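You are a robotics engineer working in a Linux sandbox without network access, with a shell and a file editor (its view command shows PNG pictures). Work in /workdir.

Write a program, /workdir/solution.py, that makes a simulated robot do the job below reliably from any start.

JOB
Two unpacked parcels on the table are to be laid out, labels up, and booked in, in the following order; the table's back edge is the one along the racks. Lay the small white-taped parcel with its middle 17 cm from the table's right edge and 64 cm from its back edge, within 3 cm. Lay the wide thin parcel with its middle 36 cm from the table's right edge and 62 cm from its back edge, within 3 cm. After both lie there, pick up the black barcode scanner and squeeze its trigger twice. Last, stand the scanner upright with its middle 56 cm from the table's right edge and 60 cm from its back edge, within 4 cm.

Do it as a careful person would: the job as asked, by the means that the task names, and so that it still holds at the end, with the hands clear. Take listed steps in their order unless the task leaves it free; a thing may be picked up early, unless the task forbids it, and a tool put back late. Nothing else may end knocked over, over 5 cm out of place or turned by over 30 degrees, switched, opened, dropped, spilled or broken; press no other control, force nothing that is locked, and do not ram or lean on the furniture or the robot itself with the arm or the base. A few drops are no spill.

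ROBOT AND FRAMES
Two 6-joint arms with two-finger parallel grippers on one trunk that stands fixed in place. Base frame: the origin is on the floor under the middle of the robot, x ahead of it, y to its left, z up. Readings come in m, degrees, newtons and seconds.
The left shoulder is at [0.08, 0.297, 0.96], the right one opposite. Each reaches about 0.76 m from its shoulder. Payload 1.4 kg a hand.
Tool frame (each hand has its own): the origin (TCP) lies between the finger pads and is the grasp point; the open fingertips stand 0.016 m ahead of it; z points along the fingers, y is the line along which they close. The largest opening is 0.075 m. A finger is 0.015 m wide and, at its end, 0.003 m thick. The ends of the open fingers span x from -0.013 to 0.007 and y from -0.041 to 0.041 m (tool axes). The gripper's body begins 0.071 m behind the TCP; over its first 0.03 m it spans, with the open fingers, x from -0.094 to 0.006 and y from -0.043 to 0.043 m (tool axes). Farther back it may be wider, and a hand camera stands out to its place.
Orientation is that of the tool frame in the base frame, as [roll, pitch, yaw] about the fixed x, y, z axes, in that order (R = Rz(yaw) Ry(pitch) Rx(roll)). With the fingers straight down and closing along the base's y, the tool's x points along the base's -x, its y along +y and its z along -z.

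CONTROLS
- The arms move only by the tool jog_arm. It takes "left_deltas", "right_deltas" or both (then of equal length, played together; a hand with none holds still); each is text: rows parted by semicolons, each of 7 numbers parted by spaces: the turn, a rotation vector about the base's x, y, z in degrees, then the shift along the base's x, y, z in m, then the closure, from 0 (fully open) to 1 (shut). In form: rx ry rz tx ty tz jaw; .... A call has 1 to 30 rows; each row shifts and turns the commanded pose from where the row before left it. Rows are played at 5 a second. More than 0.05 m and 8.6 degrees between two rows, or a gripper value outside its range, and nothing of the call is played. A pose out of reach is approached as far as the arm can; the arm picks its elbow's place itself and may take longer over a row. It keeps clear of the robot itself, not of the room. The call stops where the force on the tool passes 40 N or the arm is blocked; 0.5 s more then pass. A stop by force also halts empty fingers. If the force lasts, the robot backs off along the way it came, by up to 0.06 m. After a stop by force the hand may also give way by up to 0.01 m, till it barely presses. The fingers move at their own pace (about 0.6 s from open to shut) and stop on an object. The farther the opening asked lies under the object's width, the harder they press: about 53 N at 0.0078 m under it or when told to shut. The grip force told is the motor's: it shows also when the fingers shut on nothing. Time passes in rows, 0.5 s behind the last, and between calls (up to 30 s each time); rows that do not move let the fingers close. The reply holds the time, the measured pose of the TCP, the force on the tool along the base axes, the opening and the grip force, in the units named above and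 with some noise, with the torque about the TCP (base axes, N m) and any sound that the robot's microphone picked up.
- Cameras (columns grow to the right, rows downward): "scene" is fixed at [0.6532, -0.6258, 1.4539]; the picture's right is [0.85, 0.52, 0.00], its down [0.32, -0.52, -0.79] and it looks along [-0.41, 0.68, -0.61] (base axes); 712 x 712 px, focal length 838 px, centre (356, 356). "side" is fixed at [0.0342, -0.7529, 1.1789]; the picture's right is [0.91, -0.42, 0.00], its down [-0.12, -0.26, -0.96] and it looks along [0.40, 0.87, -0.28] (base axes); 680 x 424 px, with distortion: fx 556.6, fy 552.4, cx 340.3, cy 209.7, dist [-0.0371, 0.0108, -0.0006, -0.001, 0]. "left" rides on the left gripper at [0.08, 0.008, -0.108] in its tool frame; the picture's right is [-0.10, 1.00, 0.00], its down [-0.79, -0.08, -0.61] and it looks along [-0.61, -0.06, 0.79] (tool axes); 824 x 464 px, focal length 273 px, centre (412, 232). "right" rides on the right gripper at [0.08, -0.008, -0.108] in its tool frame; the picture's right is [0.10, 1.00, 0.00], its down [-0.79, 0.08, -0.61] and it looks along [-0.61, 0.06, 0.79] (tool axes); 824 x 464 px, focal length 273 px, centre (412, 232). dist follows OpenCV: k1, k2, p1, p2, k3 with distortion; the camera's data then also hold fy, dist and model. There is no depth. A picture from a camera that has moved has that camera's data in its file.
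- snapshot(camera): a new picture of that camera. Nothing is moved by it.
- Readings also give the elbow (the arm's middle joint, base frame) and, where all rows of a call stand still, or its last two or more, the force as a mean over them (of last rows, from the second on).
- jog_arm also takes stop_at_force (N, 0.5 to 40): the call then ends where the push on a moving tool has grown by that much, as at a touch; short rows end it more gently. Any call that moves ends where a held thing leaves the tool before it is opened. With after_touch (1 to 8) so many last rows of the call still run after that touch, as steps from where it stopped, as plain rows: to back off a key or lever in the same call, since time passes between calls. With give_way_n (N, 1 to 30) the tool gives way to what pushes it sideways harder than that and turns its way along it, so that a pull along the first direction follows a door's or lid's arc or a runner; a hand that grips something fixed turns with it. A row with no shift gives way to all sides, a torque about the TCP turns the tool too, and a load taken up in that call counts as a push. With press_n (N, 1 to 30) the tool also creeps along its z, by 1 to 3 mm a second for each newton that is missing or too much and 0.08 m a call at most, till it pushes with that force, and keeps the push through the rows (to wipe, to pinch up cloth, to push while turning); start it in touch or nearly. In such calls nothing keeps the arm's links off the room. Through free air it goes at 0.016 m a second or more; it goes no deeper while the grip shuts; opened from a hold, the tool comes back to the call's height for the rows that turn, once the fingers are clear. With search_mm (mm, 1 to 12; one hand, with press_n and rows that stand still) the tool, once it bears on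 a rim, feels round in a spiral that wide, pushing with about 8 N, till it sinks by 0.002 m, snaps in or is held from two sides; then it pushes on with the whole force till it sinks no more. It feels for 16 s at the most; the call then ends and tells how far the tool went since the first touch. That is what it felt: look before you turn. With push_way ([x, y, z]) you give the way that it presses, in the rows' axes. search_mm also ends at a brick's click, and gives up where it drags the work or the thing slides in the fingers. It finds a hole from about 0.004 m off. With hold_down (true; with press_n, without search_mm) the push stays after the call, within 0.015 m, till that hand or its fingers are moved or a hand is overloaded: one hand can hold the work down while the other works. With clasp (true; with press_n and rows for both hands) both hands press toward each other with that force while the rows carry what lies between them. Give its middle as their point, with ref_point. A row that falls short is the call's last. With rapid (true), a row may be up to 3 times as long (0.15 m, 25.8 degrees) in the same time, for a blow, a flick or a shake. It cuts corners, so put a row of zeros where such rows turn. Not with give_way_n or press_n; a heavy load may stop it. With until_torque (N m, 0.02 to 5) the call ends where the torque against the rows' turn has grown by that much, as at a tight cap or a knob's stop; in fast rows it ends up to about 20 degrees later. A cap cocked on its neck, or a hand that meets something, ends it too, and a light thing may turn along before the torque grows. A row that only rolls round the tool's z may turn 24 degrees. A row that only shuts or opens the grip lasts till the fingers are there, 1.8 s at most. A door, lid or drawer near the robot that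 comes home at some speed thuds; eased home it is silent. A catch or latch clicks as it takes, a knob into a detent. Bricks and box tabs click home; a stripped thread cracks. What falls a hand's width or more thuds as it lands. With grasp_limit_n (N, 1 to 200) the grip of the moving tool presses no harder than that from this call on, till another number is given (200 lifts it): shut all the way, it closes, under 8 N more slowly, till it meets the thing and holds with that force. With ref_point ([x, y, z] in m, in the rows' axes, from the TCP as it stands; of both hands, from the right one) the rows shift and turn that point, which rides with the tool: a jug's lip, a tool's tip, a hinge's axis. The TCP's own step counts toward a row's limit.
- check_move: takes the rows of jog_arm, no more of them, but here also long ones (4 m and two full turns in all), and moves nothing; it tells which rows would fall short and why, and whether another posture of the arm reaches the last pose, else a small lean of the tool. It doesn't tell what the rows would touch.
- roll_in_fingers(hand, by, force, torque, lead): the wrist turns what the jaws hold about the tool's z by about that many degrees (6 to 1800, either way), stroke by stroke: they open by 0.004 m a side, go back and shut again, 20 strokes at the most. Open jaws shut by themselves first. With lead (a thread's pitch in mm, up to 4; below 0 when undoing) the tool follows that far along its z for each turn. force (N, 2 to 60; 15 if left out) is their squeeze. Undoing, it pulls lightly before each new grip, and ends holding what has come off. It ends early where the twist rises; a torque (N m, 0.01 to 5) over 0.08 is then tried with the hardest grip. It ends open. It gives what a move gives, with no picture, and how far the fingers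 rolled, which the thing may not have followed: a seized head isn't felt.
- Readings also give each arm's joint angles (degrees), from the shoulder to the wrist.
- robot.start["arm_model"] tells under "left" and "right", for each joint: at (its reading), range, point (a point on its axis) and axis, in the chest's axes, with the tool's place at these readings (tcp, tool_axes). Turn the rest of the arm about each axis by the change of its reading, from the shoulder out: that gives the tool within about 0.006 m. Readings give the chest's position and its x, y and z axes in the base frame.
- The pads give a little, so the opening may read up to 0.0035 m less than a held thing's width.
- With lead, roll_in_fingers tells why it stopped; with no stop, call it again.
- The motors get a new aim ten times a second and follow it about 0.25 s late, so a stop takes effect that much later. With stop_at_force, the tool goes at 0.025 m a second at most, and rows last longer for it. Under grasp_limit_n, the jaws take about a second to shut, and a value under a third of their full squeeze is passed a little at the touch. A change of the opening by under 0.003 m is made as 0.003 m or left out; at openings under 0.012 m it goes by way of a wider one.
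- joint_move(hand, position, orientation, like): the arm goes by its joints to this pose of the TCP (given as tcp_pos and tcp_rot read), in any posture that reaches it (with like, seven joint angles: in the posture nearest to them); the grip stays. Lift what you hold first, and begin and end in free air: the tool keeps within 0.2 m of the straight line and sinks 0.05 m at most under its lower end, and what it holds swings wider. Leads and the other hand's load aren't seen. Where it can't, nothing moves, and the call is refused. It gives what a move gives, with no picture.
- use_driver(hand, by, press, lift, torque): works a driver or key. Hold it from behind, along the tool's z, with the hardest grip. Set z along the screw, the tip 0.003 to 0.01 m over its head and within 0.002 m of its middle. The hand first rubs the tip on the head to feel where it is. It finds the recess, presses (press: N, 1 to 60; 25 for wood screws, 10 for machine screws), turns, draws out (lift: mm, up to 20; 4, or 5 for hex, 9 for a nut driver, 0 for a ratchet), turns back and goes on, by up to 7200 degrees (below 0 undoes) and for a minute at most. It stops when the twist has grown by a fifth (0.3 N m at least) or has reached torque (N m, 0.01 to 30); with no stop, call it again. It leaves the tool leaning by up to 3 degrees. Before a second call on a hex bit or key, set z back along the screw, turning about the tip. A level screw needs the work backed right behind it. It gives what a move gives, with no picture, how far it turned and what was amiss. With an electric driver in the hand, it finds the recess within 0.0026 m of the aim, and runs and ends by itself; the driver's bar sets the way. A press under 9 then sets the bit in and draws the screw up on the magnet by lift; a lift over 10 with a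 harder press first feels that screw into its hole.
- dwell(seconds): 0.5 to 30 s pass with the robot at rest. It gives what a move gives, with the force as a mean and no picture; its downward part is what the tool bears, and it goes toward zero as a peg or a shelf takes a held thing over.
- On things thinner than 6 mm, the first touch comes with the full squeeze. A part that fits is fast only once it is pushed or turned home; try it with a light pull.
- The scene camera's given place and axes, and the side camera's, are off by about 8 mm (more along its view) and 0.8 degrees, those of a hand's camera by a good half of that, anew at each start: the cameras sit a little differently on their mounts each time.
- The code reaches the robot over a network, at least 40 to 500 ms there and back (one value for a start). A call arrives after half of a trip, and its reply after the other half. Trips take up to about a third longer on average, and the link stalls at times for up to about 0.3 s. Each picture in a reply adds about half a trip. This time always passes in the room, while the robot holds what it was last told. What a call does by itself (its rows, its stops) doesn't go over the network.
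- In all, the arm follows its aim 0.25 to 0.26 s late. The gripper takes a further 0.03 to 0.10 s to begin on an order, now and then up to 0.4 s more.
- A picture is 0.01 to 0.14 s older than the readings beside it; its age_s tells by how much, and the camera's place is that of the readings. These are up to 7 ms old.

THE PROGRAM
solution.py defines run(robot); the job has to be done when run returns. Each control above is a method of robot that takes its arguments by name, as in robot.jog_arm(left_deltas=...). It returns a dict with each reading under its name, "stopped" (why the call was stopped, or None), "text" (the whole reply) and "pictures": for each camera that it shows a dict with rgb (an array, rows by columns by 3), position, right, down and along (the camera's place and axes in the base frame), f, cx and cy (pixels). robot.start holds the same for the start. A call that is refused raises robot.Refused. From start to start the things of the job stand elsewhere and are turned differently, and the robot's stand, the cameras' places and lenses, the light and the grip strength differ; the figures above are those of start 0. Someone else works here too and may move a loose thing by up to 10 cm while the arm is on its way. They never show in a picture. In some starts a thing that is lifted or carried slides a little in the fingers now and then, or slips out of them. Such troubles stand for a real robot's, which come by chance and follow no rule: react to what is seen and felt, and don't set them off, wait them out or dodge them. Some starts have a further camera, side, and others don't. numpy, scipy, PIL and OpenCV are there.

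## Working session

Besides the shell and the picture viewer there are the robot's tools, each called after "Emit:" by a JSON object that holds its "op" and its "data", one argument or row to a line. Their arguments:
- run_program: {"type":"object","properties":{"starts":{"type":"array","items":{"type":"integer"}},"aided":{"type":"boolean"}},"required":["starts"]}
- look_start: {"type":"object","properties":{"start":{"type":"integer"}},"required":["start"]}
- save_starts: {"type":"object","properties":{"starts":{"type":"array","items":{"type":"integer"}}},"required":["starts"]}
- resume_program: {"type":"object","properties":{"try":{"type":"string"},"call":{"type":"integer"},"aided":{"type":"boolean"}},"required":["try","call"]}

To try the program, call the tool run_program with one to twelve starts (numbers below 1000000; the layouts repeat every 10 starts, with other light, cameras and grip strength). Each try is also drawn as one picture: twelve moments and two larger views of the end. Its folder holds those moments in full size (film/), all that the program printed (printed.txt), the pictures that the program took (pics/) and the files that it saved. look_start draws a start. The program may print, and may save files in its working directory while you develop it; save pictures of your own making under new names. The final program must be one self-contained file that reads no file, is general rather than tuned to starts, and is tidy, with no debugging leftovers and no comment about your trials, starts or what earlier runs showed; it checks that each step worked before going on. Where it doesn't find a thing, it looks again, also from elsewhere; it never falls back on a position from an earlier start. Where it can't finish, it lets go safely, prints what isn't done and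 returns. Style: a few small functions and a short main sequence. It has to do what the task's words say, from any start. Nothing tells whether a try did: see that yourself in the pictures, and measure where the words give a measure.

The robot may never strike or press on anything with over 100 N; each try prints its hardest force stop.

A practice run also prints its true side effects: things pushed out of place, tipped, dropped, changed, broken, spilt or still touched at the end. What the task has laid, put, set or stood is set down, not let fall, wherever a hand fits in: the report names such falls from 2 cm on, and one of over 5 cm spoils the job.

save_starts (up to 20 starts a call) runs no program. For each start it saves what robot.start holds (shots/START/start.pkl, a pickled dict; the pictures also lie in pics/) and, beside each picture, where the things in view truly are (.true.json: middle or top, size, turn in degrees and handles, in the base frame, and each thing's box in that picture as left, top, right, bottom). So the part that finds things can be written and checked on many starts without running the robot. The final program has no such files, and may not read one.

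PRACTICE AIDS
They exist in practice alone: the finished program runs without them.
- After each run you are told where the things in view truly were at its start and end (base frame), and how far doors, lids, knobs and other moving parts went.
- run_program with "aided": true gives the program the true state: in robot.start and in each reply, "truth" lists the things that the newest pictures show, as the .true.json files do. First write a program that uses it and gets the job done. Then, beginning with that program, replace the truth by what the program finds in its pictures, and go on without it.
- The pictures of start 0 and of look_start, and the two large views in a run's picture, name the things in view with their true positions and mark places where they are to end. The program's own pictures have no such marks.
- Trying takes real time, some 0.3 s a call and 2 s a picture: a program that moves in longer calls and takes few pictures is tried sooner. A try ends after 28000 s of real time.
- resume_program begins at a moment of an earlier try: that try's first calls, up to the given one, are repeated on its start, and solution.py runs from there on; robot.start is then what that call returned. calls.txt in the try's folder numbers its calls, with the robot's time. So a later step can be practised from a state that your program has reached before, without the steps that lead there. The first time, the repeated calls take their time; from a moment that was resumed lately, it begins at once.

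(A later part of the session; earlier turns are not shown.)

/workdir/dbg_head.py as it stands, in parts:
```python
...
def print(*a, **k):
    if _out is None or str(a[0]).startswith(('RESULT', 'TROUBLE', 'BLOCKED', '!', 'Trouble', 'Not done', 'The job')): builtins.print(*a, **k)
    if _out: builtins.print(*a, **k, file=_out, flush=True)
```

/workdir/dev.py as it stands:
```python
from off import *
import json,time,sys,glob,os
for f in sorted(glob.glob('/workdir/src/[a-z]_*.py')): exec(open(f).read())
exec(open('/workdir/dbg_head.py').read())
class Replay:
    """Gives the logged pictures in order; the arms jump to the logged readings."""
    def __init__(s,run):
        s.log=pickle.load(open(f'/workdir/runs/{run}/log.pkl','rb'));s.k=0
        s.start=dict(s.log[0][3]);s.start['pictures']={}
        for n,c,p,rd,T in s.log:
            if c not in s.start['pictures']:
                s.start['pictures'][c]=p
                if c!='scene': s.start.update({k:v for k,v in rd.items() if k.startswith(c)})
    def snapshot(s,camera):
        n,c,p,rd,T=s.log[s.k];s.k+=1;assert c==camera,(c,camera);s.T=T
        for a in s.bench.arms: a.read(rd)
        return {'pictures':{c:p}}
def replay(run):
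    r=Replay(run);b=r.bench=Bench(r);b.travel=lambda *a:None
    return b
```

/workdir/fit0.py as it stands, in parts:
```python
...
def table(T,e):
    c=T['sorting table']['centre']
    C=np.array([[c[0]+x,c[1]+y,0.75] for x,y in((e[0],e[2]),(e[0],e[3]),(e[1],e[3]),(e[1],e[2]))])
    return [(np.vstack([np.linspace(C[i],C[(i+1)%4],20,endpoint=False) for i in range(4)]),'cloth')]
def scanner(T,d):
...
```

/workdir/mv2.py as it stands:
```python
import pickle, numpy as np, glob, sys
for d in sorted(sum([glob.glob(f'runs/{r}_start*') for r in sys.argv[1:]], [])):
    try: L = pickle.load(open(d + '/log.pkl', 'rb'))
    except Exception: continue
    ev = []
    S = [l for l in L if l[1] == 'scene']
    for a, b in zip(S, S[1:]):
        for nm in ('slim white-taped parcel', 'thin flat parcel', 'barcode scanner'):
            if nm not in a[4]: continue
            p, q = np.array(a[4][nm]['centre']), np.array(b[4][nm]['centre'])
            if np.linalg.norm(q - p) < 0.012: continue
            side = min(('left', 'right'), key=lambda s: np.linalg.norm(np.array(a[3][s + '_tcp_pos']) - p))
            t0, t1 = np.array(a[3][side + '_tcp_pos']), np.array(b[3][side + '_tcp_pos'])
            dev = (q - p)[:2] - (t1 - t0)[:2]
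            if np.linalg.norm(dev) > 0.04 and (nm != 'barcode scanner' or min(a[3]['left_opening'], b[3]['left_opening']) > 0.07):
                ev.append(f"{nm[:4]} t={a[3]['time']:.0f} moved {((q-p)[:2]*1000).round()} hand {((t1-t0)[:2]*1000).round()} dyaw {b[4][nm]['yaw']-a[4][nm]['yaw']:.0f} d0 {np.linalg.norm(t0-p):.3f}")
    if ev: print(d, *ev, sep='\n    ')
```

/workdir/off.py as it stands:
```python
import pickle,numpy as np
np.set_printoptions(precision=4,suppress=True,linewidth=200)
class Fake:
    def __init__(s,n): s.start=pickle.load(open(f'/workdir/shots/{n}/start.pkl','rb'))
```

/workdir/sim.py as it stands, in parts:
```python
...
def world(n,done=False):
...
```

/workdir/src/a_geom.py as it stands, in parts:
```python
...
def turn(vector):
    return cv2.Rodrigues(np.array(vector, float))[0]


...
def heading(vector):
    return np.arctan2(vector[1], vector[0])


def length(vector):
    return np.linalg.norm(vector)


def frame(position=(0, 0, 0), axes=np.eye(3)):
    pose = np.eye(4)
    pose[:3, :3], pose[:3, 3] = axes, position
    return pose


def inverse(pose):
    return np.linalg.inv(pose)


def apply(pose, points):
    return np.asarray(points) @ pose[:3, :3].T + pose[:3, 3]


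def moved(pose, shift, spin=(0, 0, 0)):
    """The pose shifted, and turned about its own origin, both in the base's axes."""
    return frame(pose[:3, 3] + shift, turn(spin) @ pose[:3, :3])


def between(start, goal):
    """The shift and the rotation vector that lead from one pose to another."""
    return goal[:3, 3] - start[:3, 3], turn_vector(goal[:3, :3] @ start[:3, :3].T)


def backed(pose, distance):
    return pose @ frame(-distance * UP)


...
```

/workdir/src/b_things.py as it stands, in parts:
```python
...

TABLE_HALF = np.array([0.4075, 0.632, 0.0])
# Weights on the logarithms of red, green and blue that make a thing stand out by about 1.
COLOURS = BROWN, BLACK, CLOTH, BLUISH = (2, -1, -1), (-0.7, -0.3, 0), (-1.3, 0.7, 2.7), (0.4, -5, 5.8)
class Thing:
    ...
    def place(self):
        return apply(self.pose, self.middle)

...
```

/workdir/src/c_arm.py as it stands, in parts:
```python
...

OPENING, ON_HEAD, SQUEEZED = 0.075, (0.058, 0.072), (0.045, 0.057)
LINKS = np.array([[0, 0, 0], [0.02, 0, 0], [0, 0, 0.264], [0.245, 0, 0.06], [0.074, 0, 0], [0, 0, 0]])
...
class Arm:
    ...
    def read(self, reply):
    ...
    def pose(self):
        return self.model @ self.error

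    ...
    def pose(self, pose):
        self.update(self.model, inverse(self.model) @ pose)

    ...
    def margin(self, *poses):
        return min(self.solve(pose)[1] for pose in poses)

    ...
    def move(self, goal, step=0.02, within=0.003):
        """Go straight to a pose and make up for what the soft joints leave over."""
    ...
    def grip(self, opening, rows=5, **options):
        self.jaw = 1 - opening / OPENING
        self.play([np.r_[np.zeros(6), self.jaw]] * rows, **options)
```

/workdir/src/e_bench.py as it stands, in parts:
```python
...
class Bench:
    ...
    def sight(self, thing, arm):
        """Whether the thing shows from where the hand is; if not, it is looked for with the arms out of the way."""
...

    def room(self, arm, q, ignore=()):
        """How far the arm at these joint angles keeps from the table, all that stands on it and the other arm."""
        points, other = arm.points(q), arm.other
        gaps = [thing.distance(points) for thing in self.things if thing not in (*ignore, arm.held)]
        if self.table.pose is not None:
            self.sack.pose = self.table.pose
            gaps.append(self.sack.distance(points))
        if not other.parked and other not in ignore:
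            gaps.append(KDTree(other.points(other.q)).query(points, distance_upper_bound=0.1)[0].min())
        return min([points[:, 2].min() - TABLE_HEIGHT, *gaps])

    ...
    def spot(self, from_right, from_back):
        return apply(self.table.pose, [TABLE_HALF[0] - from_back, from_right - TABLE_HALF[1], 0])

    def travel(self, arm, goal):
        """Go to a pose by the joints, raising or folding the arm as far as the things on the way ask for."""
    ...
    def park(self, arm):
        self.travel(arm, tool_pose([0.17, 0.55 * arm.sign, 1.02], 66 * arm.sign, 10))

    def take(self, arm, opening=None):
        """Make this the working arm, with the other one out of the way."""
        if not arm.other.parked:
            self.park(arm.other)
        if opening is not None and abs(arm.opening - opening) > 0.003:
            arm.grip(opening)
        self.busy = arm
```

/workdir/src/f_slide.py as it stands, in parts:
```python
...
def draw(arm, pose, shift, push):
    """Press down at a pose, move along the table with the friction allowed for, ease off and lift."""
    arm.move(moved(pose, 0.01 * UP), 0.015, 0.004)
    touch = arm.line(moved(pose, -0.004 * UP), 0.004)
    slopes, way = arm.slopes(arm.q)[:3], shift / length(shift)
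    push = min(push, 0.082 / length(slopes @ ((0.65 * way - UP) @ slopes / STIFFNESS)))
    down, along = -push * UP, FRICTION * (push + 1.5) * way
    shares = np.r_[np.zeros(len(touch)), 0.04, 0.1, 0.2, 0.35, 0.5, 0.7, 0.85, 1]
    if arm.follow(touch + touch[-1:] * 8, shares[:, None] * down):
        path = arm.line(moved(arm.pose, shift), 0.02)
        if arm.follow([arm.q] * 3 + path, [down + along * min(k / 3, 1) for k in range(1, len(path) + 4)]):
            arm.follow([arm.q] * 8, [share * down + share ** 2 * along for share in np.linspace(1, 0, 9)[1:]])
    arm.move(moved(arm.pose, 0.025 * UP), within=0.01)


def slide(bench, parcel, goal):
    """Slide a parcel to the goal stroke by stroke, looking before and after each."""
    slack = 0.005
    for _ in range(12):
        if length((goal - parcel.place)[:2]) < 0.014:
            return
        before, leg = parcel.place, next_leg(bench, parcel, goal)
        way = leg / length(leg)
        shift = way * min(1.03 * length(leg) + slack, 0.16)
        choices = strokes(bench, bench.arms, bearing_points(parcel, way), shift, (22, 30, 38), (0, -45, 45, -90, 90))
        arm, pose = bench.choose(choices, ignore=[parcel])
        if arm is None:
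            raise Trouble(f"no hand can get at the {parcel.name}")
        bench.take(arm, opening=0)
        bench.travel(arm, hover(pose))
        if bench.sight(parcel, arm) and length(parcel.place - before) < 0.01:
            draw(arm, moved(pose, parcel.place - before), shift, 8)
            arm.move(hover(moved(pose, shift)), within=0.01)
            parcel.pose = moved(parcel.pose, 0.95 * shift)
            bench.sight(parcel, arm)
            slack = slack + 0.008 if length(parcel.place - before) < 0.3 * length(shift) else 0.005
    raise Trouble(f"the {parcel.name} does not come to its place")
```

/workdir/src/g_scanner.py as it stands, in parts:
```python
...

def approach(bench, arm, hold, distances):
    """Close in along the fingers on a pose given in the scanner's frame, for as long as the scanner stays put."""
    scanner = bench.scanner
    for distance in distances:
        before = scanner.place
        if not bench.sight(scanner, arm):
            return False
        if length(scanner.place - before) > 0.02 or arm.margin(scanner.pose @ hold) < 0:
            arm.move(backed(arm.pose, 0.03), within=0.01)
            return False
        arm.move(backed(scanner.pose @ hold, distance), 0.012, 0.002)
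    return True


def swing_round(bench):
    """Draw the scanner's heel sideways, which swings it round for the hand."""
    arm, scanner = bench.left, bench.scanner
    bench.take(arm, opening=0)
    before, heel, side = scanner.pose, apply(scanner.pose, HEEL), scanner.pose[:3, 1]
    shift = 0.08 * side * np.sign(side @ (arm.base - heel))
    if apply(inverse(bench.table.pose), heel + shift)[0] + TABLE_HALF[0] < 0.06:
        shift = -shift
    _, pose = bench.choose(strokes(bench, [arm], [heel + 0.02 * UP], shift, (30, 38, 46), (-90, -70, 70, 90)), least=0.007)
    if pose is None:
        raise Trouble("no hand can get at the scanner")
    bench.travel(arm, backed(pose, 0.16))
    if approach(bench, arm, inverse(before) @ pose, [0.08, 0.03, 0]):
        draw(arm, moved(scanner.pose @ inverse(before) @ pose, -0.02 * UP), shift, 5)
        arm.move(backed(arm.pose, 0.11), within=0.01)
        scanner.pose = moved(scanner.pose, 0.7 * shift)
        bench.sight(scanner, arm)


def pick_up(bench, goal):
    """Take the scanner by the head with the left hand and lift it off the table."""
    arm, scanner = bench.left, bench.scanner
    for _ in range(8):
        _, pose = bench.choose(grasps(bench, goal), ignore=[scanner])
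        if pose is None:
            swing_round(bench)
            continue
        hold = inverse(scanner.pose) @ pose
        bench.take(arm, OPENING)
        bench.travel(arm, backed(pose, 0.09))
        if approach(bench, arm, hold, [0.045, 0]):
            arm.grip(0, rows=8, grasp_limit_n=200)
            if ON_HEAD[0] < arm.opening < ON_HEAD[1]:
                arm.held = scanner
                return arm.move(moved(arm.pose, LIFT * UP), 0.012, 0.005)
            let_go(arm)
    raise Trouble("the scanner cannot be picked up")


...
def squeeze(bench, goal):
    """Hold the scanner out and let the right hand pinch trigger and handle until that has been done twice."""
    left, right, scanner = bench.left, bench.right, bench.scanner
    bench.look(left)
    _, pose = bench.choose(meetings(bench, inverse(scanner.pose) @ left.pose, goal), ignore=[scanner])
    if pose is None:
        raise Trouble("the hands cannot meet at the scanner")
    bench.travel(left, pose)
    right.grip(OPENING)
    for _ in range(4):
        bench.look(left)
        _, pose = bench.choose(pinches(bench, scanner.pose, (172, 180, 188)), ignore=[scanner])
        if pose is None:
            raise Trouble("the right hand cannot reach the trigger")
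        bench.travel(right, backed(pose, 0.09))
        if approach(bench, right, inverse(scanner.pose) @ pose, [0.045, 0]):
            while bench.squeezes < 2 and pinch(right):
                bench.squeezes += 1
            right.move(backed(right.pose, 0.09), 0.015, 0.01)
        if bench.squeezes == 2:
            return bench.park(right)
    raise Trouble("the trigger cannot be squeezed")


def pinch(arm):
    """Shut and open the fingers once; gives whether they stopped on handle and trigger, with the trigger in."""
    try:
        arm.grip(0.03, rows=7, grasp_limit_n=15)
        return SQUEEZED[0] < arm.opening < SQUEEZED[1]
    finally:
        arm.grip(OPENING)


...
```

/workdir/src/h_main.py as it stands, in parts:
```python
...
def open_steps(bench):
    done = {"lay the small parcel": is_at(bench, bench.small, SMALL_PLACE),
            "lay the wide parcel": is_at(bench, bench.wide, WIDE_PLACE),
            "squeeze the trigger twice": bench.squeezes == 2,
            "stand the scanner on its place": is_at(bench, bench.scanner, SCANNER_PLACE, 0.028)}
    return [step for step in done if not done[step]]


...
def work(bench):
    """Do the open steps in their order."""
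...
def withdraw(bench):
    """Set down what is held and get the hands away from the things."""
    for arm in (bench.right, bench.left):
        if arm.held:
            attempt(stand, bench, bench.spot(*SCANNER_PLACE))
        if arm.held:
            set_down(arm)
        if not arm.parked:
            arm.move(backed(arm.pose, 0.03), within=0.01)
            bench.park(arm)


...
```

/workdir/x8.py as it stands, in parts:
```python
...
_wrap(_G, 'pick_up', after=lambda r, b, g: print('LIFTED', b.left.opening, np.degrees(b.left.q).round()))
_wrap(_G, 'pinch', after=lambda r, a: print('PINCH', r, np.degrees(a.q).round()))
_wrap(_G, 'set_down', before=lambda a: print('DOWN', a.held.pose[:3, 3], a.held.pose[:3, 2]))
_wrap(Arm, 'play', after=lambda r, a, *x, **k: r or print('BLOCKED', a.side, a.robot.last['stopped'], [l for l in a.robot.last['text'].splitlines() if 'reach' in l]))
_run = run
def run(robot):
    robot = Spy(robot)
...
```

```bash
cd /workdir && python3 - <<'EOF'
def edit(path, pairs):
    s = open(path).read()
    for a, b in pairs:
        assert s.count(a) == 1, (path, a, s.count(a))
        s = s.replace(a, b)
    open(path, 'w').write(s)
edit('src/c_arm.py', [('(0.058, 0.072), (0.045, 0.057)', '(0.058, 0.072), (0.043, 0.063)')])
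s = open('src/g_scanner.py').read()
a, b = s.index('def approach('), s.index('def swing_round(')
open('src/g_scanner.py', 'w').write(s[:a] + s[b:])
edit('src/g_scanner.py', [('grasp_limit_n=15', 'grasp_limit_n=22'),
 ('approach(bench, arm, inverse(before) @ pose, [0.08, 0.03, 0])', 'bench.approach(arm, scanner, hold, [0.08, 0.03, 0])'),
 ('    bench.travel(arm, backed(pose, 0.16))\n', '    hold = inverse(scanner.pose) @ pose\n    bench.travel(arm, backed(pose, 0.16))\n'),
 ('scanner.pose @ inverse(before) @ pose, -0.02', 'scanner.pose @ hold, -0.02'),
 ('before, heel, side = scanner.pose, apply', 'heel, side = apply'),
 ('approach(bench, arm, hold, [0.045, 0])', 'bench.approach(arm, scanner, hold, [0.045, 0])'),
 ('approach(bench, right, inverse(scanner.pose) @ pose, [0.045, 0])', 'bench.approach(right, scanner, inverse(scanner.pose) @ pose, [0.045, 0])')])
edit('src/e_bench.py', [('''    def room(self''', '''    def approach(self, arm, thing, hold, distances):
        """Close in along the fingers on a pose in the thing's frame, looking before each step; False if it has moved."""
        for distance in distances:
            before = thing.pose
            if not self.sight(thing, arm):
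                return False
            shift, spin = between(before, thing.pose)
            if length(shift) > 0.02 or length(spin) > 0.3 or arm.margin(thing.pose @ hold) < 0:
                arm.move(backed(arm.pose, 0.03), within=0.01)
                return False
            arm.move(backed(thing.pose @ hold, distance), 0.012, 0.003)
        return True

    def room(self''')])
edit('src/f_slide.py', [('''        bench.take(arm, opening=0)
''', '''        hold = inverse(parcel.pose) @ pose
        bench.take(arm, opening=0)
'''), ('''        if bench.sight(parcel, arm) and length(parcel.place - before) < 0.01:
            draw(arm, moved(pose, parcel.place - before), shift, 8)
''', '''        if bench.approach(arm, parcel, hold, [0.018, 0.01]):
            draw(arm, parcel.pose @ hold, shift, 8)
'''), ('''    arm.move(moved(pose, 0.01 * UP), 0.015, 0.004)
    touch''', '''    touch''')])
edit('src/h_main.py', [('''        if not arm.parked:
            arm.move(backed(arm.pose, 0.03), within=0.01)
            bench.park(arm)
''', '''        if bench.room(arm, arm.q) < 0.02:
            arm.move(backed(arm.pose, 0.05), within=0.01)
        bench.park(arm)
''')])
edit('src/e_bench.py', [('distance), 0.012, 0.003)', 'distance), 0.012, 0.002)')])
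edit('x8.py', [("print('PINCH', r, ", "print('PINCH', r, _W[-2], "), ("_run = run\n", "_W = []\n_wrap(Arm, 'grip', after=lambda r, a, *x, **k: _W.append((a.opening, a.robot.last[a.side + '_grasp_force'])))\n_wrap(Bench, 'approach', after=lambda r, b, arm, thing, *a: r or print('! approach broke off', thing.name[:5], b.robot.last['time']))\n_run = run\n")])
EOF
sed -n '/^def swing_round/,/^def pick_up/p' src/g_scanner.py; ./mk.sh x8.py
```

```text
def swing_round(bench):
    """Draw the scanner's heel sideways, which swings it round for the hand."""
    arm, scanner = bench.left, bench.scanner
    bench.take(arm, opening=0)
    heel, side = apply(scanner.pose, HEEL), scanner.pose[:3, 1]
    shift = 0.08 * side * np.sign(side @ (arm.base - heel))
    if apply(inverse(bench.table.pose), heel + shift)[0] + TABLE_HALF[0] < 0.06:
        shift = -shift
    _, pose = bench.choose(strokes(bench, [arm], [heel + 0.02 * UP], shift, (30, 38, 46), (-90, -70, 70, 90)), least=0.007)
    if pose is None:
        raise Trouble("no hand can get at the scanner")
    hold = inverse(scanner.pose) @ pose
    bench.travel(arm, backed(pose, 0.16))
    if bench.approach(arm, scanner, hold, [0.08, 0.03, 0]):
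        draw(arm, moved(scanner.pose @ hold, -0.02 * UP), shift, 5)
        arm.move(backed(arm.pose, 0.11), within=0.01)
        scanner.pose = moved(scanner.pose, 0.7 * shift)
        bench.sight(scanner, arm)


def pick_up(bench, goal):
1114 solution.py
```

Emit:
{"op": "run_program", "data": {
  "starts": [55,43,54,38,23,30,14],
  "aided": true
}}

```text
start 55: the program ran to its end; ended at 338 s after 178 calls; force stops 0; side effects: none; picture: runs/024_start55/film.png
truly, at the start (base frame, m): slim white-taped parcel middle [0.456, -0.145, 0.777], turned 0.0 degrees; sorting table middle [0.774, 0.17, 0.375], turned -90.0 degrees; thin flat parcel middle [0.556, 0.11, 0.772], turned 0.0 degrees; barcode scanner middle [0.518, 0.32, 0.846], turned -171.0 degrees; barcode scanner trigger middle [0.513, 0.353, 0.875], turned to -0.0 degrees (shut 0.0, open 12.0)
truly, at the end (base frame, m): slim white-taped parcel middle [0.542, -0.277, 0.777], turned 1.0 degrees; sorting table middle [0.774, 0.17, 0.375], turned -90.0 degrees; thin flat parcel middle [0.562, -0.087, 0.772], turned 0.0 degrees; barcode scanner middle [0.58, 0.099, 0.846], turned 70.0 degrees; barcode scanner trigger middle [0.611, 0.087, 0.875], turned to -0.0 degrees (shut 0.0, open 12.0)
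truly, parts that move: barcode scanner trigger turns from 0 (shut) to 12 (open) degrees: -0 at the start, -0 to 12 on the way, -0 at the end
The job is done.

start 43: the program ran to its end; ended at 343 s after 157 calls; force stops 0; side effects: none; picture: runs/024_start43/film.png
truly, at the start (base frame, m): slim white-taped parcel middle [0.548, -0.072, 0.777], turned 0.0 degrees; sorting table middle [0.774, 0.22, 0.375], turned -90.0 degrees; thin flat parcel middle [0.46, 0.068, 0.772], turned 0.0 degrees; barcode scanner middle [0.555, 0.222, 0.846], turned -177.0 degrees; barcode scanner trigger middle [0.554, 0.255, 0.875], turned to -0.0 degrees (shut 0.0, open 12.0)
truly, at the end (base frame, m): slim white-taped parcel middle [0.542, -0.229, 0.777], turned -1.0 degrees; sorting table middle [0.774, 0.22, 0.375], turned -90.0 degrees; thin flat parcel middle [0.562, -0.047, 0.772], turned 0.0 degrees; barcode scanner middle [0.583, 0.146, 0.846], turned 69.0 degrees; barcode scanner trigger middle [0.614, 0.134, 0.875], turned to -0.0 degrees (shut 0.0, open 12.0)
truly, parts that move: barcode scanner trigger turns from 0 (shut) to 12 (open) degrees: -0 at the start, -0 to 12 on the way, -0 at the end
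The job is done.

start 54: the program ran to its end; ended at 362 s after 201 calls; force stops 0; side effects: none; picture: runs/024_start54/film.png
truly, at the start (base frame, m): slim white-taped parcel middle [0.342, 0.032, 0.777], turned 0.0 degrees; sorting table middle [0.674, 0.22, 0.375], turned -90.0 degrees; thin flat parcel middle [0.45, 0.159, 0.772], turned 0.0 degrees; barcode scanner middle [0.494, 0.279, 0.846], turned 95.0 degrees; barcode scanner trigger middle [0.527, 0.282, 0.875], turned to -0.0 degrees (shut 0.0, open 12.0)
truly, at the end (base frame, m): slim white-taped parcel middle [0.45, -0.247, 0.777], turned 0.0 degrees; sorting table middle [0.674, 0.22, 0.375], turned -90.0 degrees; thin flat parcel middle [0.464, -0.042, 0.772], turned -2.0 degrees; barcode scanner middle [0.483, 0.145, 0.846], turned 71.0 degrees; barcode scanner trigger middle [0.515, 0.134, 0.875], turned to -0.0 degrees (shut 0.0, open 12.0)
truly, parts that move: barcode scanner trigger turns from 0 (shut) to 12 (open) degrees: -0 at the start, -0 to 12 on the way, -0 at the end
BLOCKED right stopped in row 16 (right hand): the arm was blocked (hand on something outside); the commanded pose is now the measured one []
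The job is done.

start 38: the program ran to its end; ended at 345 s after 164 calls; force stops 0; side effects: none; picture: runs/024_start38/film.png
truly, at the start (base frame, m): slim white-taped parcel middle [0.506, -0.173, 0.777], turned 0.0 degrees; sorting table middle [0.724, 0.17, 0.375], turned -90.0 degrees; thin flat parcel middle [0.43, 0.091, 0.772], turned 0.0 degrees; barcode scanner middle [0.385, 0.253, 0.846], turned 48.0 degrees; barcode scanner trigger middle [0.41, 0.231, 0.875], turned to -0.0 degrees (shut 0.0, open 12.0)
truly, at the end (base frame, m): slim white-taped parcel middle [0.491, -0.29, 0.777], turned -1.0 degrees; sorting table middle [0.724, 0.17, 0.375], turned -90.0 degrees; thin flat parcel middle [0.515, -0.102, 0.772], turned -1.0 degrees; barcode scanner middle [0.534, 0.096, 0.846], turned 69.0 degrees; barcode scanner trigger middle [0.566, 0.084, 0.875], turned to -0.0 degrees (shut 0.0, open 12.0)
truly, parts that move: barcode scanner trigger turns from 0 (shut) to 12 (open) degrees: -0 at the start, -0 to 12 on the way, -0 at the end
The job is done.

start 23: the program ran to its end; ended at 406 s after 170 calls; force stops 0; side effects: none; picture: runs/024_start23/film.png
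truly, at the start (base frame, m): slim white-taped parcel middle [0.548, -0.072, 0.777], turned 0.0 degrees; sorting table middle [0.774, 0.22, 0.375], turned -90.0 degrees; thin flat parcel middle [0.46, 0.068, 0.772], turned 0.0 degrees; barcode scanner middle [0.555, 0.222, 0.846], turned -178.0 degrees; barcode scanner trigger middle [0.554, 0.255, 0.875], turned to -0.0 degrees (shut 0.0, open 12.0)
truly, at the end (base frame, m): slim white-taped parcel middle [0.544, -0.229, 0.777], turned -1.0 degrees; sorting table middle [0.774, 0.22, 0.375], turned -90.0 degrees; thin flat parcel middle [0.562, -0.056, 0.772], turned 0.0 degrees; barcode scanner middle [0.574, 0.148, 0.846], turned 70.0 degrees; barcode scanner trigger middle [0.606, 0.137, 0.875], turned to -0.0 degrees (shut 0.0, open 12.0)
truly, parts that move: barcode scanner trigger turns from 0 (shut) to 12 (open) degrees: -0 at the start, -0 to 12 on the way, -0 at the end
The job is done.

start 30: the program ran to its end; ended at 309 s after 171 calls; force stops 0; side effects: none; picture: runs/024_start30/film.png
truly, at the start (base frame, m): slim white-taped parcel middle [0.489, 0.018, 0.777], turned 0.0 degrees; sorting table middle [0.674, 0.27, 0.375], turned -90.0 degrees; thin flat parcel middle [0.434, 0.138, 0.772], turned 0.0 degrees; barcode scanner middle [0.449, 0.277, 0.846], turned -79.0 degrees; barcode scanner trigger middle [0.416, 0.27, 0.875], turned to -0.0 degrees (shut 0.0, open 12.0)
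truly, at the end (base frame, m): slim white-taped parcel middle [0.451, -0.189, 0.777], turned 1.0 degrees; sorting table middle [0.674, 0.27, 0.375], turned -90.0 degrees; thin flat parcel middle [0.463, 0.006, 0.772], turned -2.0 degrees; barcode scanner middle [0.483, 0.193, 0.846], turned -99.0 degrees; barcode scanner trigger middle [0.45, 0.198, 0.875], turned to -0.0 degrees (shut 0.0, open 12.0)
truly, parts that move: barcode scanner trigger turns from 0 (shut) to 12 (open) degrees: -0 at the start, -0 to 12 on the way, -0 at the end
The job is done.

start 14: the program ran to its end; ended at 410 s after 197 calls; force stops 0; side effects: none; picture: runs/024_start14/film.png
truly, at the start (base frame, m): slim white-taped parcel middle [0.342, 0.032, 0.777], turned 0.0 degrees; sorting table middle [0.674, 0.22, 0.375], turned -90.0 degrees; thin flat parcel middle [0.45, 0.159, 0.772], turned 0.0 degrees; barcode scanner middle [0.494, 0.279, 0.846], turned 95.0 degrees; barcode scanner trigger middle [0.527, 0.282, 0.875], turned to -0.0 degrees (shut 0.0, open 12.0)
truly, at the end (base frame, m): slim white-taped parcel middle [0.448, -0.251, 0.777], turned -1.0 degrees; sorting table middle [0.674, 0.22, 0.375], turned -90.0 degrees; thin flat parcel middle [0.466, -0.054, 0.772], turned -1.0 degrees; barcode scanner middle [0.482, 0.149, 0.846], turned 70.0 degrees; barcode scanner trigger middle [0.514, 0.138, 0.875], turned to -0.0 degrees (shut 0.0, open 12.0)
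truly, parts that move: barcode scanner trigger turns from 0 (shut) to 12 (open) degrees: -0 at the start, -0 to 12 on the way, -0 at the end
Trouble: the scanner has slipped out of the fingers
The job is done.
```

```bash
cd /workdir && python3 mv2.py 024; for s in 55 43 54 38 23 30 14; do echo == $s; grep -h "STROKE\|SWING\|SURVEY\|LIFTED\|PINCH\|Trouble" runs/024_start$s/full.txt | sed 's/array//g' | cut -c1-150; done
```

```text
runs/024_start54
    thin t=119 moved [  12. -134.] hand [  -5. -170.] dyaw -2 d0 0.047
runs/024_start55
    thin t=109 moved [   6. -124.] hand [ -16. -158.] dyaw 0 d0 0.071
== 55
SURVEY True wide [-5 10] 0.3 | small [-5  8] 0.2 | scanner [-6  9] -0.6 | table [-6 12] 0.3
STROKE right [ 0.0821 -0.1373] tilt 22.0 [26. 28. 15. 24. -5.  7.] [([0.5513, 0.1194]), ([ 0.4508, -0.1368]), ([0.5114, 0.3268])]
STROKE left [ 0.0048 -0.1599] tilt 30.0 [-19.  38.   3.  13.  -3.   7.] [([0.5503, 0.1196]), ([ 0.5382, -0.2686]), ([0.5119, 0.3282])]
STROKE left [ 0.0002 -0.0938] tilt 38.0 [-31.  46.  -6.   7.  -1.   3.] [([ 0.5565, -0.0049]), ([ 0.5382, -0.2685]), ([0.5119, 0.3282])]
SWING
STROKE left [-0.0791 -0.0121] tilt 30.0 [-15.  34.  24.  -0.  16.  63.] [([ 0.5568, -0.078 ]), ([ 0.5381, -0.2685]), ([0.5112, 0.3281])]
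LIFTED 0.0657 [ -6.  18.  -5.  51.  34. -55.]
PINCH True (0.0518, 17.2) [ 23.  58. -21.  18.  67. 105.]
PINCH True (0.0508, 17.6) [ 23.  58. -22.  19.  66. 104.]
SURVEY True wide [-6 12] 0.7 | small [-4 12] 0.3 | scanner [-8 11] 0.2 | table [-8 16] 0.5
== 43
SURVEY True wide [-5  6] -0.1 | small [-7  6] 0.7 | scanner [-6  6] -0.1 | table [-7  7] 0.3
STROKE right [-0.0041 -0.1599] tilt 22.0 [ 26.  56. -34.  46.  12. -31.] [([0.4528, 0.0739]), ([ 0.5409, -0.0661]), ([0.5484, 0.2255])]
STROKE right [ 0.1044 -0.1212] tilt 22.0 [ 46.  54. -29.  40.  -3.  10.] [([0.4532, 0.0742]), ([ 0.5363, -0.2239]), ([0.5486, 0.2268])]
SWING
STROKE left [-0.0799 -0.0039] tilt 30.0 [-25.  44.   6.  10.  17.  60.] [([ 0.5565, -0.0416]), ([ 0.5363, -0.2238]), ([0.5482, 0.2262])]
LIFTED 0.0656 [-17.  34. -28.  62.  36. -64.]
PINCH True (0.0538, 17.9) [ 31.  53. -19.  29.  62. 108.]
PINCH True (0.0541, 18.0) [ 31.  53. -20.  29.  62. 108.]
SURVEY True wide [-6 10] 0.3 | small [-7 10] 0.7 | scanner [-8  9] 0.9 | table [-9 15] 0.4
== 54
SURVEY True wide [8 4] -1.7 | small [3 7] -2.0 | scanner [11  2] -1.4 | table [ 9 -5] -1.7
STROKE right [ 0.0503 -0.1519] tilt 22.0 [50. 37.  1. 36. -2.  7.] [([0.4576, 0.1629]), ([0.3453, 0.0387]), ([0.5055, 0.2801])]
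STROKE right [ 0.0452 -0.1404] tilt 22.0 [31. 27. 18. 29. -2.  9.] [([0.4572, 0.1629]), ([ 0.3948, -0.1082]), ([0.5052, 0.2808])]
STROKE right [ 0.0041 -0.1599] tilt 30.0 [ 53.  62. -34.  38.  -3. -81.] [([0.4575, 0.163 ]), ([ 0.4451, -0.2442]), ([0.5054, 0.2801])]
STROKE right [-0.0025 -0.0859] tilt 22.0 [ 39.  59. -36.  51.  -0.   4.] [([0.4647, 0.0282]), ([ 0.4448, -0.2441]), ([0.5049, 0.2806])]
STROKE right [-0.0047 -0.0199] tilt 22.0 [ 33.  50. -19.  43.   1.   1.] [([ 0.4666, -0.0357]), ([ 0.4449, -0.2441]), ([0.5051, 0.2803])]
STROKE right [-0.0062 -0.0269] tilt 22.0 [ 33.  50. -19.  44.   0.   1.] [([ 0.466 , -0.0364]), ([ 0.445 , -0.2441]), ([0.5054, 0.28  ])]
LIFTED 0.0657 [-5. 17.  0. 36.  8. -2.]
PINCH True (0.0531, 18.4) [ 35.  52. -16.  29.  60. 106.]
PINCH True (0.0522, 20.7) [ 35.  52. -16.  30.  60. 106.]
SURVEY True wide [1 3] -1.3 | small [-6  3] -1.5 | scanner [5 1] -1.4 | table [ 7 -3] -1.5
== 38
SURVEY True wide [ 3 -8] 0.7 | small [ 4 -8] 1.0 | scanner [ 0 -9] 0.6 | table [ 1 -5] 0.6
STROKE right [-0.0137 -0.1269] tilt 22.0 [19. 43. -9. 38. -4.  3.] [([0.4328, 0.0821]), ([ 0.51  , -0.1812]), ([0.3847, 0.2422])]
STROKE right [-0.0179  0.009 ] tilt 22.0 [-1. 42. -7. 38. -0. -4.] [([0.4303, 0.0808]), ([ 0.5098, -0.3049]), ([0.3852, 0.2432])]
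STROKE right [ 0.0655 -0.146 ] tilt 22.0 [ 45.  57. -32.  46.  -3.  46.] [([0.4321, 0.083 ]), ([ 0.4965, -0.2982]), ([0.386 , 0.2429])]
STROKE right [ 0.0165 -0.0576] tilt 22.0 [ 32.  52. -24.  44.  -3.  -1.] [([ 0.501 , -0.0574]), ([ 0.4965, -0.2981]), ([0.3857, 0.2408])]
LIFTED 0.0655 [ -1.  -3.  22.  41. -26.  31.]
PINCH True (0.054, 16.7) [ 25.  51. -12.  29.  62. 114.]
PINCH True (0.054, 17.7) [ 25.  51. -12.  29.  61. 114.]
SURVEY True wide [ 4 -6] 0.4 | small [ 5 -6] 0.8 | scanner [ 1 -7] 0.7 | table [ 0 -2] 0.7
== 23
SURVEY True wide [-10   1] 0.3 | small [-10   1] 0.6 | scanner [-11   0] 0.9 | table [-12   1] 0.2
STROKE right [-0.0062 -0.1599] tilt 22.0 [ 30.  49. -20.  36.   3. -52.] [([0.4499, 0.0686]), ([ 0.5379, -0.0712]), ([0.5433, 0.2209])]
STROKE right [ 0.103  -0.1224] tilt 22.0 [ 46.  55. -30.  41.  -3.  11.] [([0.4493, 0.0688]), ([ 0.5352, -0.2284]), ([0.5437, 0.221 ])]
SWING
STROKE left [-0.0799 -0.0043] tilt 30.0 [-24.  44.   7.   9.  16.  60.] [([ 0.5526, -0.0546]), ([ 0.5352, -0.2282]), ([0.5433, 0.2208])]
LIFTED 0.0656 [-17.  36. -31.  65.  37. -68.]
PINCH True (0.0537, 18.2) [ 28.  61. -35.  27.  60. 107.]
PINCH True (0.0521, 18.3) [ 28.  62. -35.  27.  60. 107.]
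SURVEY True wide [-13   3] 0.5 | small [-13   2] 1.0 | scanner [-15   1] 0.7 | table [-16   6] 0.5
== 30
SURVEY True wide [ 4 -1] -1.0 | small [ 1 -2] -0.7 | scanner [ 6 -1] -0.9 | table [ 5 -6] -0.8
STROKE right [-0.0368 -0.1557] tilt 22.0 [ 40.  48. -18.  38.   7. -58.] [([0.4369, 0.1364]), ([0.4901, 0.0162]), ([0.4546, 0.2738])]
STROKE right [-0.0183 -0.0678] tilt 22.0 [24. 34.  6. 29.  2.  0.] [([0.4375, 0.137 ]), ([ 0.4576, -0.134 ]), ([0.4548, 0.2744])]
STROKE right [ 0.0277 -0.1522] tilt 22.0 [ 46.  58. -32.  42.   3.  89.] [([0.4374, 0.1376]), ([ 0.4482, -0.19  ]), ([0.4544, 0.2747])]
STROKE right [ 0.0006 -0.026 ] tilt 22.0 [ 40.  52. -23.  40.   3.  -2.] [([0.4622, 0.0153]), ([ 0.4485, -0.19  ]), ([0.4539, 0.2749])]
LIFTED 0.0657 [ -7.   2.  17.  38.  10. -17.]
PINCH True (0.0532, 18.8) [ 36.  54. -18.  22.  62. 104.]
PINCH True (0.0521, 18.8) [ 36.  54. -18.  20.  62. 104.]
SURVEY True wide [-2  1] -0.9 | small [-5  2] -0.4 | scanner [1 0] -1.4 | table [ 2 -2] -0.7
== 14
SURVEY True wide [1 7] -0.2 | small [-1  6] -0.4 | scanner [1 6] 0.2 | table [1 7] -0.2
STROKE right [ 0.0551 -0.1502] tilt 22.0 [50. 37.  1. 36. -2.  9.] [([0.4505, 0.1659]), ([0.3416, 0.0384]), ([0.4953, 0.2839])]
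STROKE right [ 0.0504 -0.124 ] tilt 22.0 [29. 25. 20. 30. -3. 10.] [([0.4505, 0.1656]), ([ 0.3943, -0.1182]), ([0.4951, 0.2848])]
STROKE right [ 0.0084 -0.1598] tilt 38.0 [ 49.  60. -33.  31.  -3.   6.] [([0.4501, 0.1656]), ([ 0.4461, -0.2452]), ([0.495 , 0.2849])]
STROKE right [-0.0022 -0.0633] tilt 22.0 [ 37.  56. -32.  50.  -0.   4.] [([0.4641, 0.0127]), ([ 0.4461, -0.2452]), ([0.4945, 0.2834])]
Trouble: the scanner has slipped out of the fingers
SURVEY True wide [-2  3] -0.2 | small [-4  3] 0.3 | scanner [-1  2] -0.7 | table [-1  4] -0.2
LIFTED 0.0655 [-5. 18. -2. 36.  8. -2.]
PINCH True (0.0531, 19.7) [ 30.  52. -12.  22.  63. 110.]
PINCH True (0.0528, 18.4) [ 30.  52. -12.  22.  63. 110.]
SURVEY True wide [-2  7] -0.4 | small [-4  7] -0.0 | scanner [0 6] -0.8 | table [1 6] -0.5
```

```bash
cd /workdir && cat sim.py t_slide.py t_all.py; python3 - <<'EOF'
import json,glob
for s in range(10):
    f=glob.glob(f'/workdir/shots/{s}/**/*scene*.true.json',recursive=True)[0]
    T=json.load(open(f)); T=T if isinstance(T,list) else T.get('things',T)
    print(s,[(o['name'][:6],o['centre'][:2],o.get('yaw')) for o in T if o['name'] in('sorting table','slim white-taped parcel','thin flat parcel','barcode scanner')])
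EOF
```

```text
from dev import *
LAY=[((.489,.018),(.434,.138),(.449,.277,-79),(.674,.27)),((.403,-.161),(.432,.045),(.452,.193,-173),(.724,.22)),((.485,-.134),(.551,.136),(.634,.361,-72),(.774,.22)),
((.548,-.072),(.46,.068),(.555,.222,-178),(.774,.22)),((.342,.032),(.45,.159),(.494,.279,95),(.674,.22)),((.456,-.145),(.556,.11),(.518,.32,-171),(.774,.17)),
((.514,-.131),(.486,.039),(.488,.39,20),(.674,.22)),((.472,.011),(.544,.16),(.504,.288,86),(.724,.22)),((.506,-.173),(.43,.091),(.385,.253,48),(.724,.17)),((.369,-.039),(.362,.089),(.448,.437,18),(.674,.22))]
def _follow(self,path,forces=None):
    self.q=path[-1];self.update(self.links(self.q)[-1],self.error);return True
def _grip(self,opening,*a,**k):
    self.opening=.064 if k.get('grasp_limit_n')==200 else .05 if k else opening;return True
Arm.follow=_follow;Arm.grip=_grip
def world(n,done=False):
    b=Bench(Fake(n));b.robot.T={};s,w,c,t=LAY[n]
    b.table.pose=frame([*t,.75]);b.small.pose=frame([*s,.75]);b.wide.pose=frame([*w,.75])
    b.scanner.pose=frame([*c[:2],.75],turn(UP*np.radians(c[2]-90)))
    if done: b.small.pose=frame(b.spot(.17,.64));b.wide.pose=frame(b.spot(.36,.62))
    b.look=lambda *a:b.things
    for a in b.arms: a.q=a.solve(tool_pose([0.17,0.55*a.sign,1.02],66*a.sign,10))[0];a.update(a.links(a.q)[-1],a.error)
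    return b
from sim import *
import dev
for n in range(10):
    b=world(n);out=[]
    def pr(*a):
        if a[0]=='STROKE':
            A=b.busy;P=backed(A.pose,-.05);par=b.small if a[1]=='small' else b.wide
            out.append(f"{a[1][0]}{a[2][0].upper()} t{np.degrees(np.arccos(-A.pose[2,2])):.0f} r{a[4][5]:.0f} {((apply(P,TIP)-par.place)[:2]*1000).round().astype(int)} m{A.margin(moved(P,-.03*UP)):.0f} g{b.room(A,A.q,[par])*1000:.0f}")
    dev.print=pr
    t=time.time()
    try: slide(b,b.small,b.spot(.17,.64));slide(b,b.wide,b.spot(.36,.62))
    except Trouble as e: builtins.print(e)
    builtins.print(n,f'{time.time()-t:.1f}',' | '.join(out))
from sim import *
import dev
for n in map(int,sys.argv[1:]) if sys.argv[1:] else range(10):
    b=world(n,True);g=b.spot(.56,.6)
    def pr(*a):
        if a[0] in('SWING','GRASP'): builtins.print('   ',a[0],np.degrees(b.left.q).round())
        if a[0]=='SWING':
            s=a[1];sg=np.sign(np.cross(-b.scanner.pose[:3,0],s)[2]);b.scanner.pose=moved(b.scanner.pose,0,UP*sg*np.radians(20))
    dev.print=pr
    t=time.time()
    try: pick_up(b,g);squeeze(b,g);stand(b,g);b.park(b.left)
    except Trouble as e: builtins.print(e)
    builtins.print(n,f'{time.time()-t:.1f}')
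0 [('slim w', [0.489, 0.018], 0.0), ('sortin', [0.674, 0.27], -90.0), ('thin f', [0.434, 0.138], 0.0), ('barcod', [0.449, 0.277], -79.0)]
1 [('slim w', [0.403, -0.161], 0.0), ('sortin', [0.724, 0.22], -90.0), ('thin f', [0.432, 0.045], 0.0), ('barcod', [0.452, 0.193], -173.0)]
2 [('slim w', [0.485, -0.134], 0.0), ('sortin', [0.774, 0.22], -90.0), ('thin f', [0.551, 0.136], 0.0), ('barcod', [0.634, 0.361], -72.0)]
3 [('slim w', [0.548, -0.072], 0.0), ('sortin', [0.774, 0.22], -90.0), ('thin f', [0.46, 0.068], 0.0), ('barcod', [0.555, 0.222], -178.0)]
4 [('slim w', [0.342, 0.032], 0.0), ('sortin', [0.674, 0.22], -90.0), ('thin f', [0.45, 0.159], 0.0), ('barcod', [0.494, 0.279], 95.0)]
5 [('slim w', [0.456, -0.145], 0.0), ('sortin', [0.774, 0.17], -90.0), ('thin f', [0.556, 0.11], 0.0), ('barcod', [0.518, 0.32], -171.0)]
6 [('slim w', [0.514, -0.131], 0.0), ('sortin', [0.674, 0.22], -90.0), ('thin f', [0.486, 0.039], 0.0), ('barcod', [0.488, 0.39], 20.0)]
7 [('slim w', [0.472, 0.011], 0.0), ('sortin', [0.724, 0.22], -90.0), ('thin f', [0.544, 0.16], 0.0), ('barcod', [0.504, 0.288], 86.0)]
8 [('slim w', [0.506, -0.173], 0.0), ('sortin', [0.724, 0.17], -90.0), ('thin f', [0.43, 0.091], 0.0), ('barcod', [0.385, 0.253], 48.0)]
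9 [('slim w', [0.369, -0.039], 0.0), ('sortin', [0.674, 0.22], -90.0), ('thin f', [0.362, 0.089], 0.0), ('barcod', [0.448, 0.437], 18.0)]
```

```bash
cd /workdir && cat dev.py; cat > t_rand.py <<'EOF'
from sim import *
import dev
def layout(seed):
    r = np.random.default_rng(seed); b = world(0)
    t = np.array([r.choice([.674, .724, .774]), r.choice([.17, .22, .27])]); o = t - [.406, .637]
    b.table.pose = frame([*t, .75])
    while True:
        b.small.pose = frame([*(o + r.uniform([.07, .24], [.26, .46])), .75], turn(UP * r.normal() * WILD))
        b.wide.pose = frame([*(o + r.uniform([.09, .44], [.25, .6])), .75], turn(UP * r.normal() * WILD))
        b.scanner.pose = frame([*(o + r.uniform([.06, .6], [.28, .87])), .75], turn(UP * r.uniform(0, 6.283)))
        if min(x.distance(apply(y.pose, y.points)) for x in b.things for y in b.things if x is not y) > 0.015: return b, o
WILD = float(sys.argv[3]) if sys.argv[3:] else 0
for seed in range(int(sys.argv[1]), int(sys.argv[2])):
    b, o = layout(seed); log = []
    desc = f"{seed} o{o.round(2)} s{(b.small.place[:2]-o).round(2)} w{(b.wide.place[:2]-o).round(2)} c{(b.scanner.place[:2]-o).round(2)} {np.degrees(heading(b.scanner.pose[:3,0])):.0f}"
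    def draw(arm, pose, shift, push):
        arm.move(pose); arm.move(moved(pose, shift)); arm.move(moved(arm.pose, .025 * UP))
        log.append(('H' if push == 5 else '') + arm.side[0].upper() + f"{np.degrees(np.arccos(-pose[2,2])):.0f}")
        if push == 5:
            c = b.scanner; sg = np.sign(np.cross(-c.pose[:3, 0], shift)[2]); heel = apply(c.pose, HEEL) + shift * .9
            c.pose = moved(frame(heel, c.pose[:3, :3]), 0, UP * sg * np.radians(45)) @ frame(-HEEL); c.pose = moved(c.pose, -0.7 * shift)
    dev.draw = draw; t0 = time.time(); res = 'ok'
    try: work(b); withdraw(b)
    except Trouble as e: res = 'FAIL ' + str(e)
    builtins.print(desc, ' '.join(log), res, open_steps(b) or '', f'{time.time()-t0:.0f}s', flush=True)
EOF
export OMP_NUM_THREADS=1 OPENBLAS_NUM_THREADS=1; (timeout 560 python3 t_rand.py 0 60 > r0.txt 2>&1 &) ; timeout 560 python3 t_rand.py 60 120 > r1.txt 2>&1; cat r0.txt r1.txt | wc -l; grep -h "FAIL\|rror" r0.txt r1.txt; head -8 r0.txt
```

```text
from off import *
import json,time,sys,glob,os
for f in sorted(glob.glob('/workdir/src/[a-z]_*.py')): exec(open(f).read())
exec(open('/workdir/dbg_head.py').read())
class Replay:
    """Gives the logged pictures in order; the arms jump to the logged readings."""
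    def __init__(s,run):
        s.log=pickle.load(open(f'/workdir/runs/{run}/log.pkl','rb'));s.k=0
        s.start=dict(s.log[0][3]);s.start['pictures']={}
        for n,c,p,rd,T in s.log:
            if c not in s.start['pictures']:
                s.start['pictures'][c]=p
                if c!='scene': s.start.update({k:v for k,v in rd.items() if k.startswith(c)})
    def snapshot(s,camera):
        n,c,p,rd,T=s.log[s.k];s.k+=1;assert c==camera,(c,camera);s.T=T
        for a in s.bench.arms: a.read(rd)
        return {'pictures':{c:p}}
def replay(run):
    r=Replay(run);b=r.bench=Bench(r);b.travel=lambda *a:None
    return b
119
69 o[ 0.27 -0.42] s[0.08 0.24] w[0.23 0.56] c[0.12 0.73] 103 R22 L22 L22 HL46 FAIL the left arm finds no free way ['squeeze the trigger twice', 'stand the scanner on its place'] 2s
0 o[ 0.37 -0.42] s[0.12 0.25] w[0.22 0.59] c[0.22 0.75] -23 R22 L30 L30 ok  3s
1 o[ 0.32 -0.42] s[0.25 0.27] w[0.14 0.51] c[0.15 0.75] 10 R22 R22 ok  2s
2 o[ 0.37 -0.47] s[0.13 0.42] w[0.19 0.56] c[0.07 0.67] -123 R22 R22 R38 R22 ok  3s
3 o[ 0.37 -0.47] s[0.14 0.35] w[0.18 0.56] c[0.12 0.78] -109 R22 R22 R38 R22 ok  3s
4 o[ 0.37 -0.37] s[0.24 0.34] w[0.22 0.6 ] c[0.27 0.85] 64 R38 R22 L22 L30 HL38 ok  4s
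5 o[ 0.37 -0.37] s[0.22 0.35] w[0.1 0.5] c[0.07 0.61] -0 R38 R22 R22 R30 ok  3s
6 o[ 0.32 -0.42] s[0.18 0.31] w[0.23 0.51] c[0.27 0.67] -38 R22 R30 ok  2s
7 o[ 0.37 -0.42] s[0.24 0.41] w[0.14 0.58] c[0.24 0.82] 168 R38 R22 L22 L22 ok  3s
```

```bash
cd /workdir && export OMP_NUM_THREADS=1 OPENBLAS_NUM_THREADS=1; sed -i 's/r.uniform(\[.07, .24\], \[.26, .46\])/r.uniform([.07, .24 - WILD \/ 5], [.26 + WILD \/ 5, .46])/; s/r.uniform(\[.09, .44\], \[.25, .6\])/r.uniform([.09, .44 - WILD \/ 5], [.25 + WILD \/ 5, .6 + WILD \/ 5])/' t_rand.py; (timeout 560 python3 t_rand.py 200 330 > r0.txt 2>&1 &) ; timeout 560 python3 t_rand.py 400 530 0.3 > r1.txt 2>&1; sleep 15; wc -l r0.txt r1.txt; grep -h "FAIL\|rror" r0.txt r1.txt | cut -c1-170
```

```text
  130 r0.txt
  130 r1.txt
  260 total
214 o[ 0.27 -0.47] s[0.15 0.25] w[0.16 0.57] c[0.06 0.72] -110 R22 R22 R22 HL46 FAIL the left arm finds no free way ['squeeze the trigger twice', 'stand the scanner on it
```

```bash
cd /workdir && export OMP_NUM_THREADS=1 OPENBLAS_NUM_THREADS=1; sed 's/    except Trouble as e: res = .*/    except Trouble as e:\n        import traceback; traceback.print_exc(limit=4); res="FAIL"; builtins.print(np.degrees(b.left.q).round(), b.room(b.left,b.left.q), b.scanner.place, np.degrees(heading(b.scanner.pose[:3,0])), attempt(withdraw,b), attempt(work,b))/' t_rand.py > t_rand2.py; python3 t_rand2.py 69 70; python3 t_rand2.py 214 215
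```

```text
[-31.  18.  33.  17.  41.  12.] 0.009007753604995518 [0.4341 0.3057 0.845 ] 148.18367779403442 True True
69 o[ 0.27 -0.42] s[0.08 0.24] w[0.23 0.56] c[0.12 0.73] 103 R22 L22 L22 HL46 FAIL  4s
[ 29.   9.  43.  20. -43.  -5.] 0.008750608887723652 [0.3741 0.2547 0.845 ] -155.032033803523 True True
214 o[ 0.27 -0.47] s[0.15 0.25] w[0.16 0.57] c[0.06 0.72] -110 R22 R22 R22 HL46 FAIL  3sTraceback (most recent call last):
  File "/workdir/t_rand2.py", line 23, in <module>
    try: work(b); withdraw(b)
         ~~~~^^^
  File "<string>", line 36, in work
  File "<string>", line 77, in pick_up
  File "<string>", line 169, in travel
dev.Trouble: the left arm finds no free way
Traceback (most recent call last):
  File "/workdir/t_rand2.py", line 23, in <module>
    try: work(b); withdraw(b)
         ~~~~^^^
  File "<string>", line 36, in work
  File "<string>", line 77, in pick_up
  File "<string>", line 169, in travel
dev.Trouble: the left arm finds no free way
```

```bash
cd /workdir && cat > fin.py <<'EOF'
import pickle, numpy as np, glob, sys, re
np.set_printoptions(precision=1, suppress=True, linewidth=200)
E, B = [], []
for d in sorted(sum([glob.glob(f'runs/{r}_start*') for r in sys.argv[1:]], [])):
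    try: T = pickle.load(open(d + '/log.pkl', 'rb'))[-1][4]
    except Exception: continue
    t = np.array(T['sorting table']['centre'][:2])
    e = np.array([np.array(T[n]['centre'][:2]) - t - [0.406 - b, r - 0.637] for n, r, b in (('slim white-taped parcel', .17, .64), ('thin flat parcel', .36, .62), ('barcode scanner', .56, .6))]) * 1000
    if np.abs(e).max() < 60: E.append(e)
    if np.linalg.norm(e, axis=1).max() > 17: print(d, e.round().astype(int).tolist())
E = np.array(E); print(len(E), 'mean', E.mean(0).tolist(), '\nsd', E.std(0).round(1).tolist(), 'max', np.linalg.norm(E, axis=2).max(0))
EOF
python3 fin.py 019 020 021 024
```

```text
runs/019_start24 [[12, -3], [9, 15], [3, 5]]
runs/020_start30 [[47, 149], [-26, 145], [-31, 84]]
runs/020_start34 [[9, -2], [10, 14], [2, 4]]
runs/020_start37 [[9, 13], [9, 15], [3, 10]]
runs/020_start39 [[12, -3], [1, 17], [4, 6]]
runs/024_start23 [[4, 18], [2, 1], [-6, 5]]
runs/024_start43 [[2, 18], [2, 10], [3, 3]]
runs/024_start55 [[2, 20], [2, 20], [0, 6]]
38 mean [[8.342105263157876, 5.44736842105262], [4.710526315789429, 8.842105263157897], [1.5789473684209723, 4.131578947368367]] 
sd [[3.6, 6.1], [3.0, 6.0], [2.1, 2.8]] max [20.1 20.1 10.4]
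```

```bash
cd /workdir && python3 - <<'EOF'
def edit(path, pairs):
    s = open(path).read()
    for a, b in pairs:
        assert s.count(a) == 1, (path, a, s.count(a))
        s = s.replace(a, b)
    open(path, 'w').write(s)
edit('src/b_things.py', [('TABLE_HALF = np.array([0.4075, 0.632, 0.0])\n', 'TABLE_HALF, ROUNDED_EDGE = np.array([0.4075, 0.632, 0.0]), 0.004\n')])
edit('src/e_bench.py', [('[TABLE_HALF[0] - from_back, from_right - TABLE_HALF[1], 0]', '[TABLE_HALF[0] - from_back, from_right - ROUNDED_EDGE - TABLE_HALF[1], 0]')])
edit('src/f_slide.py', [('< 0.014:', '< 0.013:')])
edit('src/g_scanner.py', [('''        arm.grip(0.03, rows=7, grasp_limit_n=22)
        return SQUEEZED[0] < arm.opening < SQUEEZED[1]
    finally:
        arm.grip(OPENING)
''', '''        arm.grip(0.03, rows=7, grasp_limit_n=22)
        width = arm.opening
    finally:
        arm.grip(OPENING)
    hit = SQUEEZED[0] < width < SQUEEZED[1]
    print("Squeezed the trigger." if hit else "Missed the trigger.")
    return hit
''')])
edit('dbg_head.py', [("'The job')", "'The job', 'Missed')")])
EOF
./mk.sh x8.py
```

```text
1117 solution.py
```

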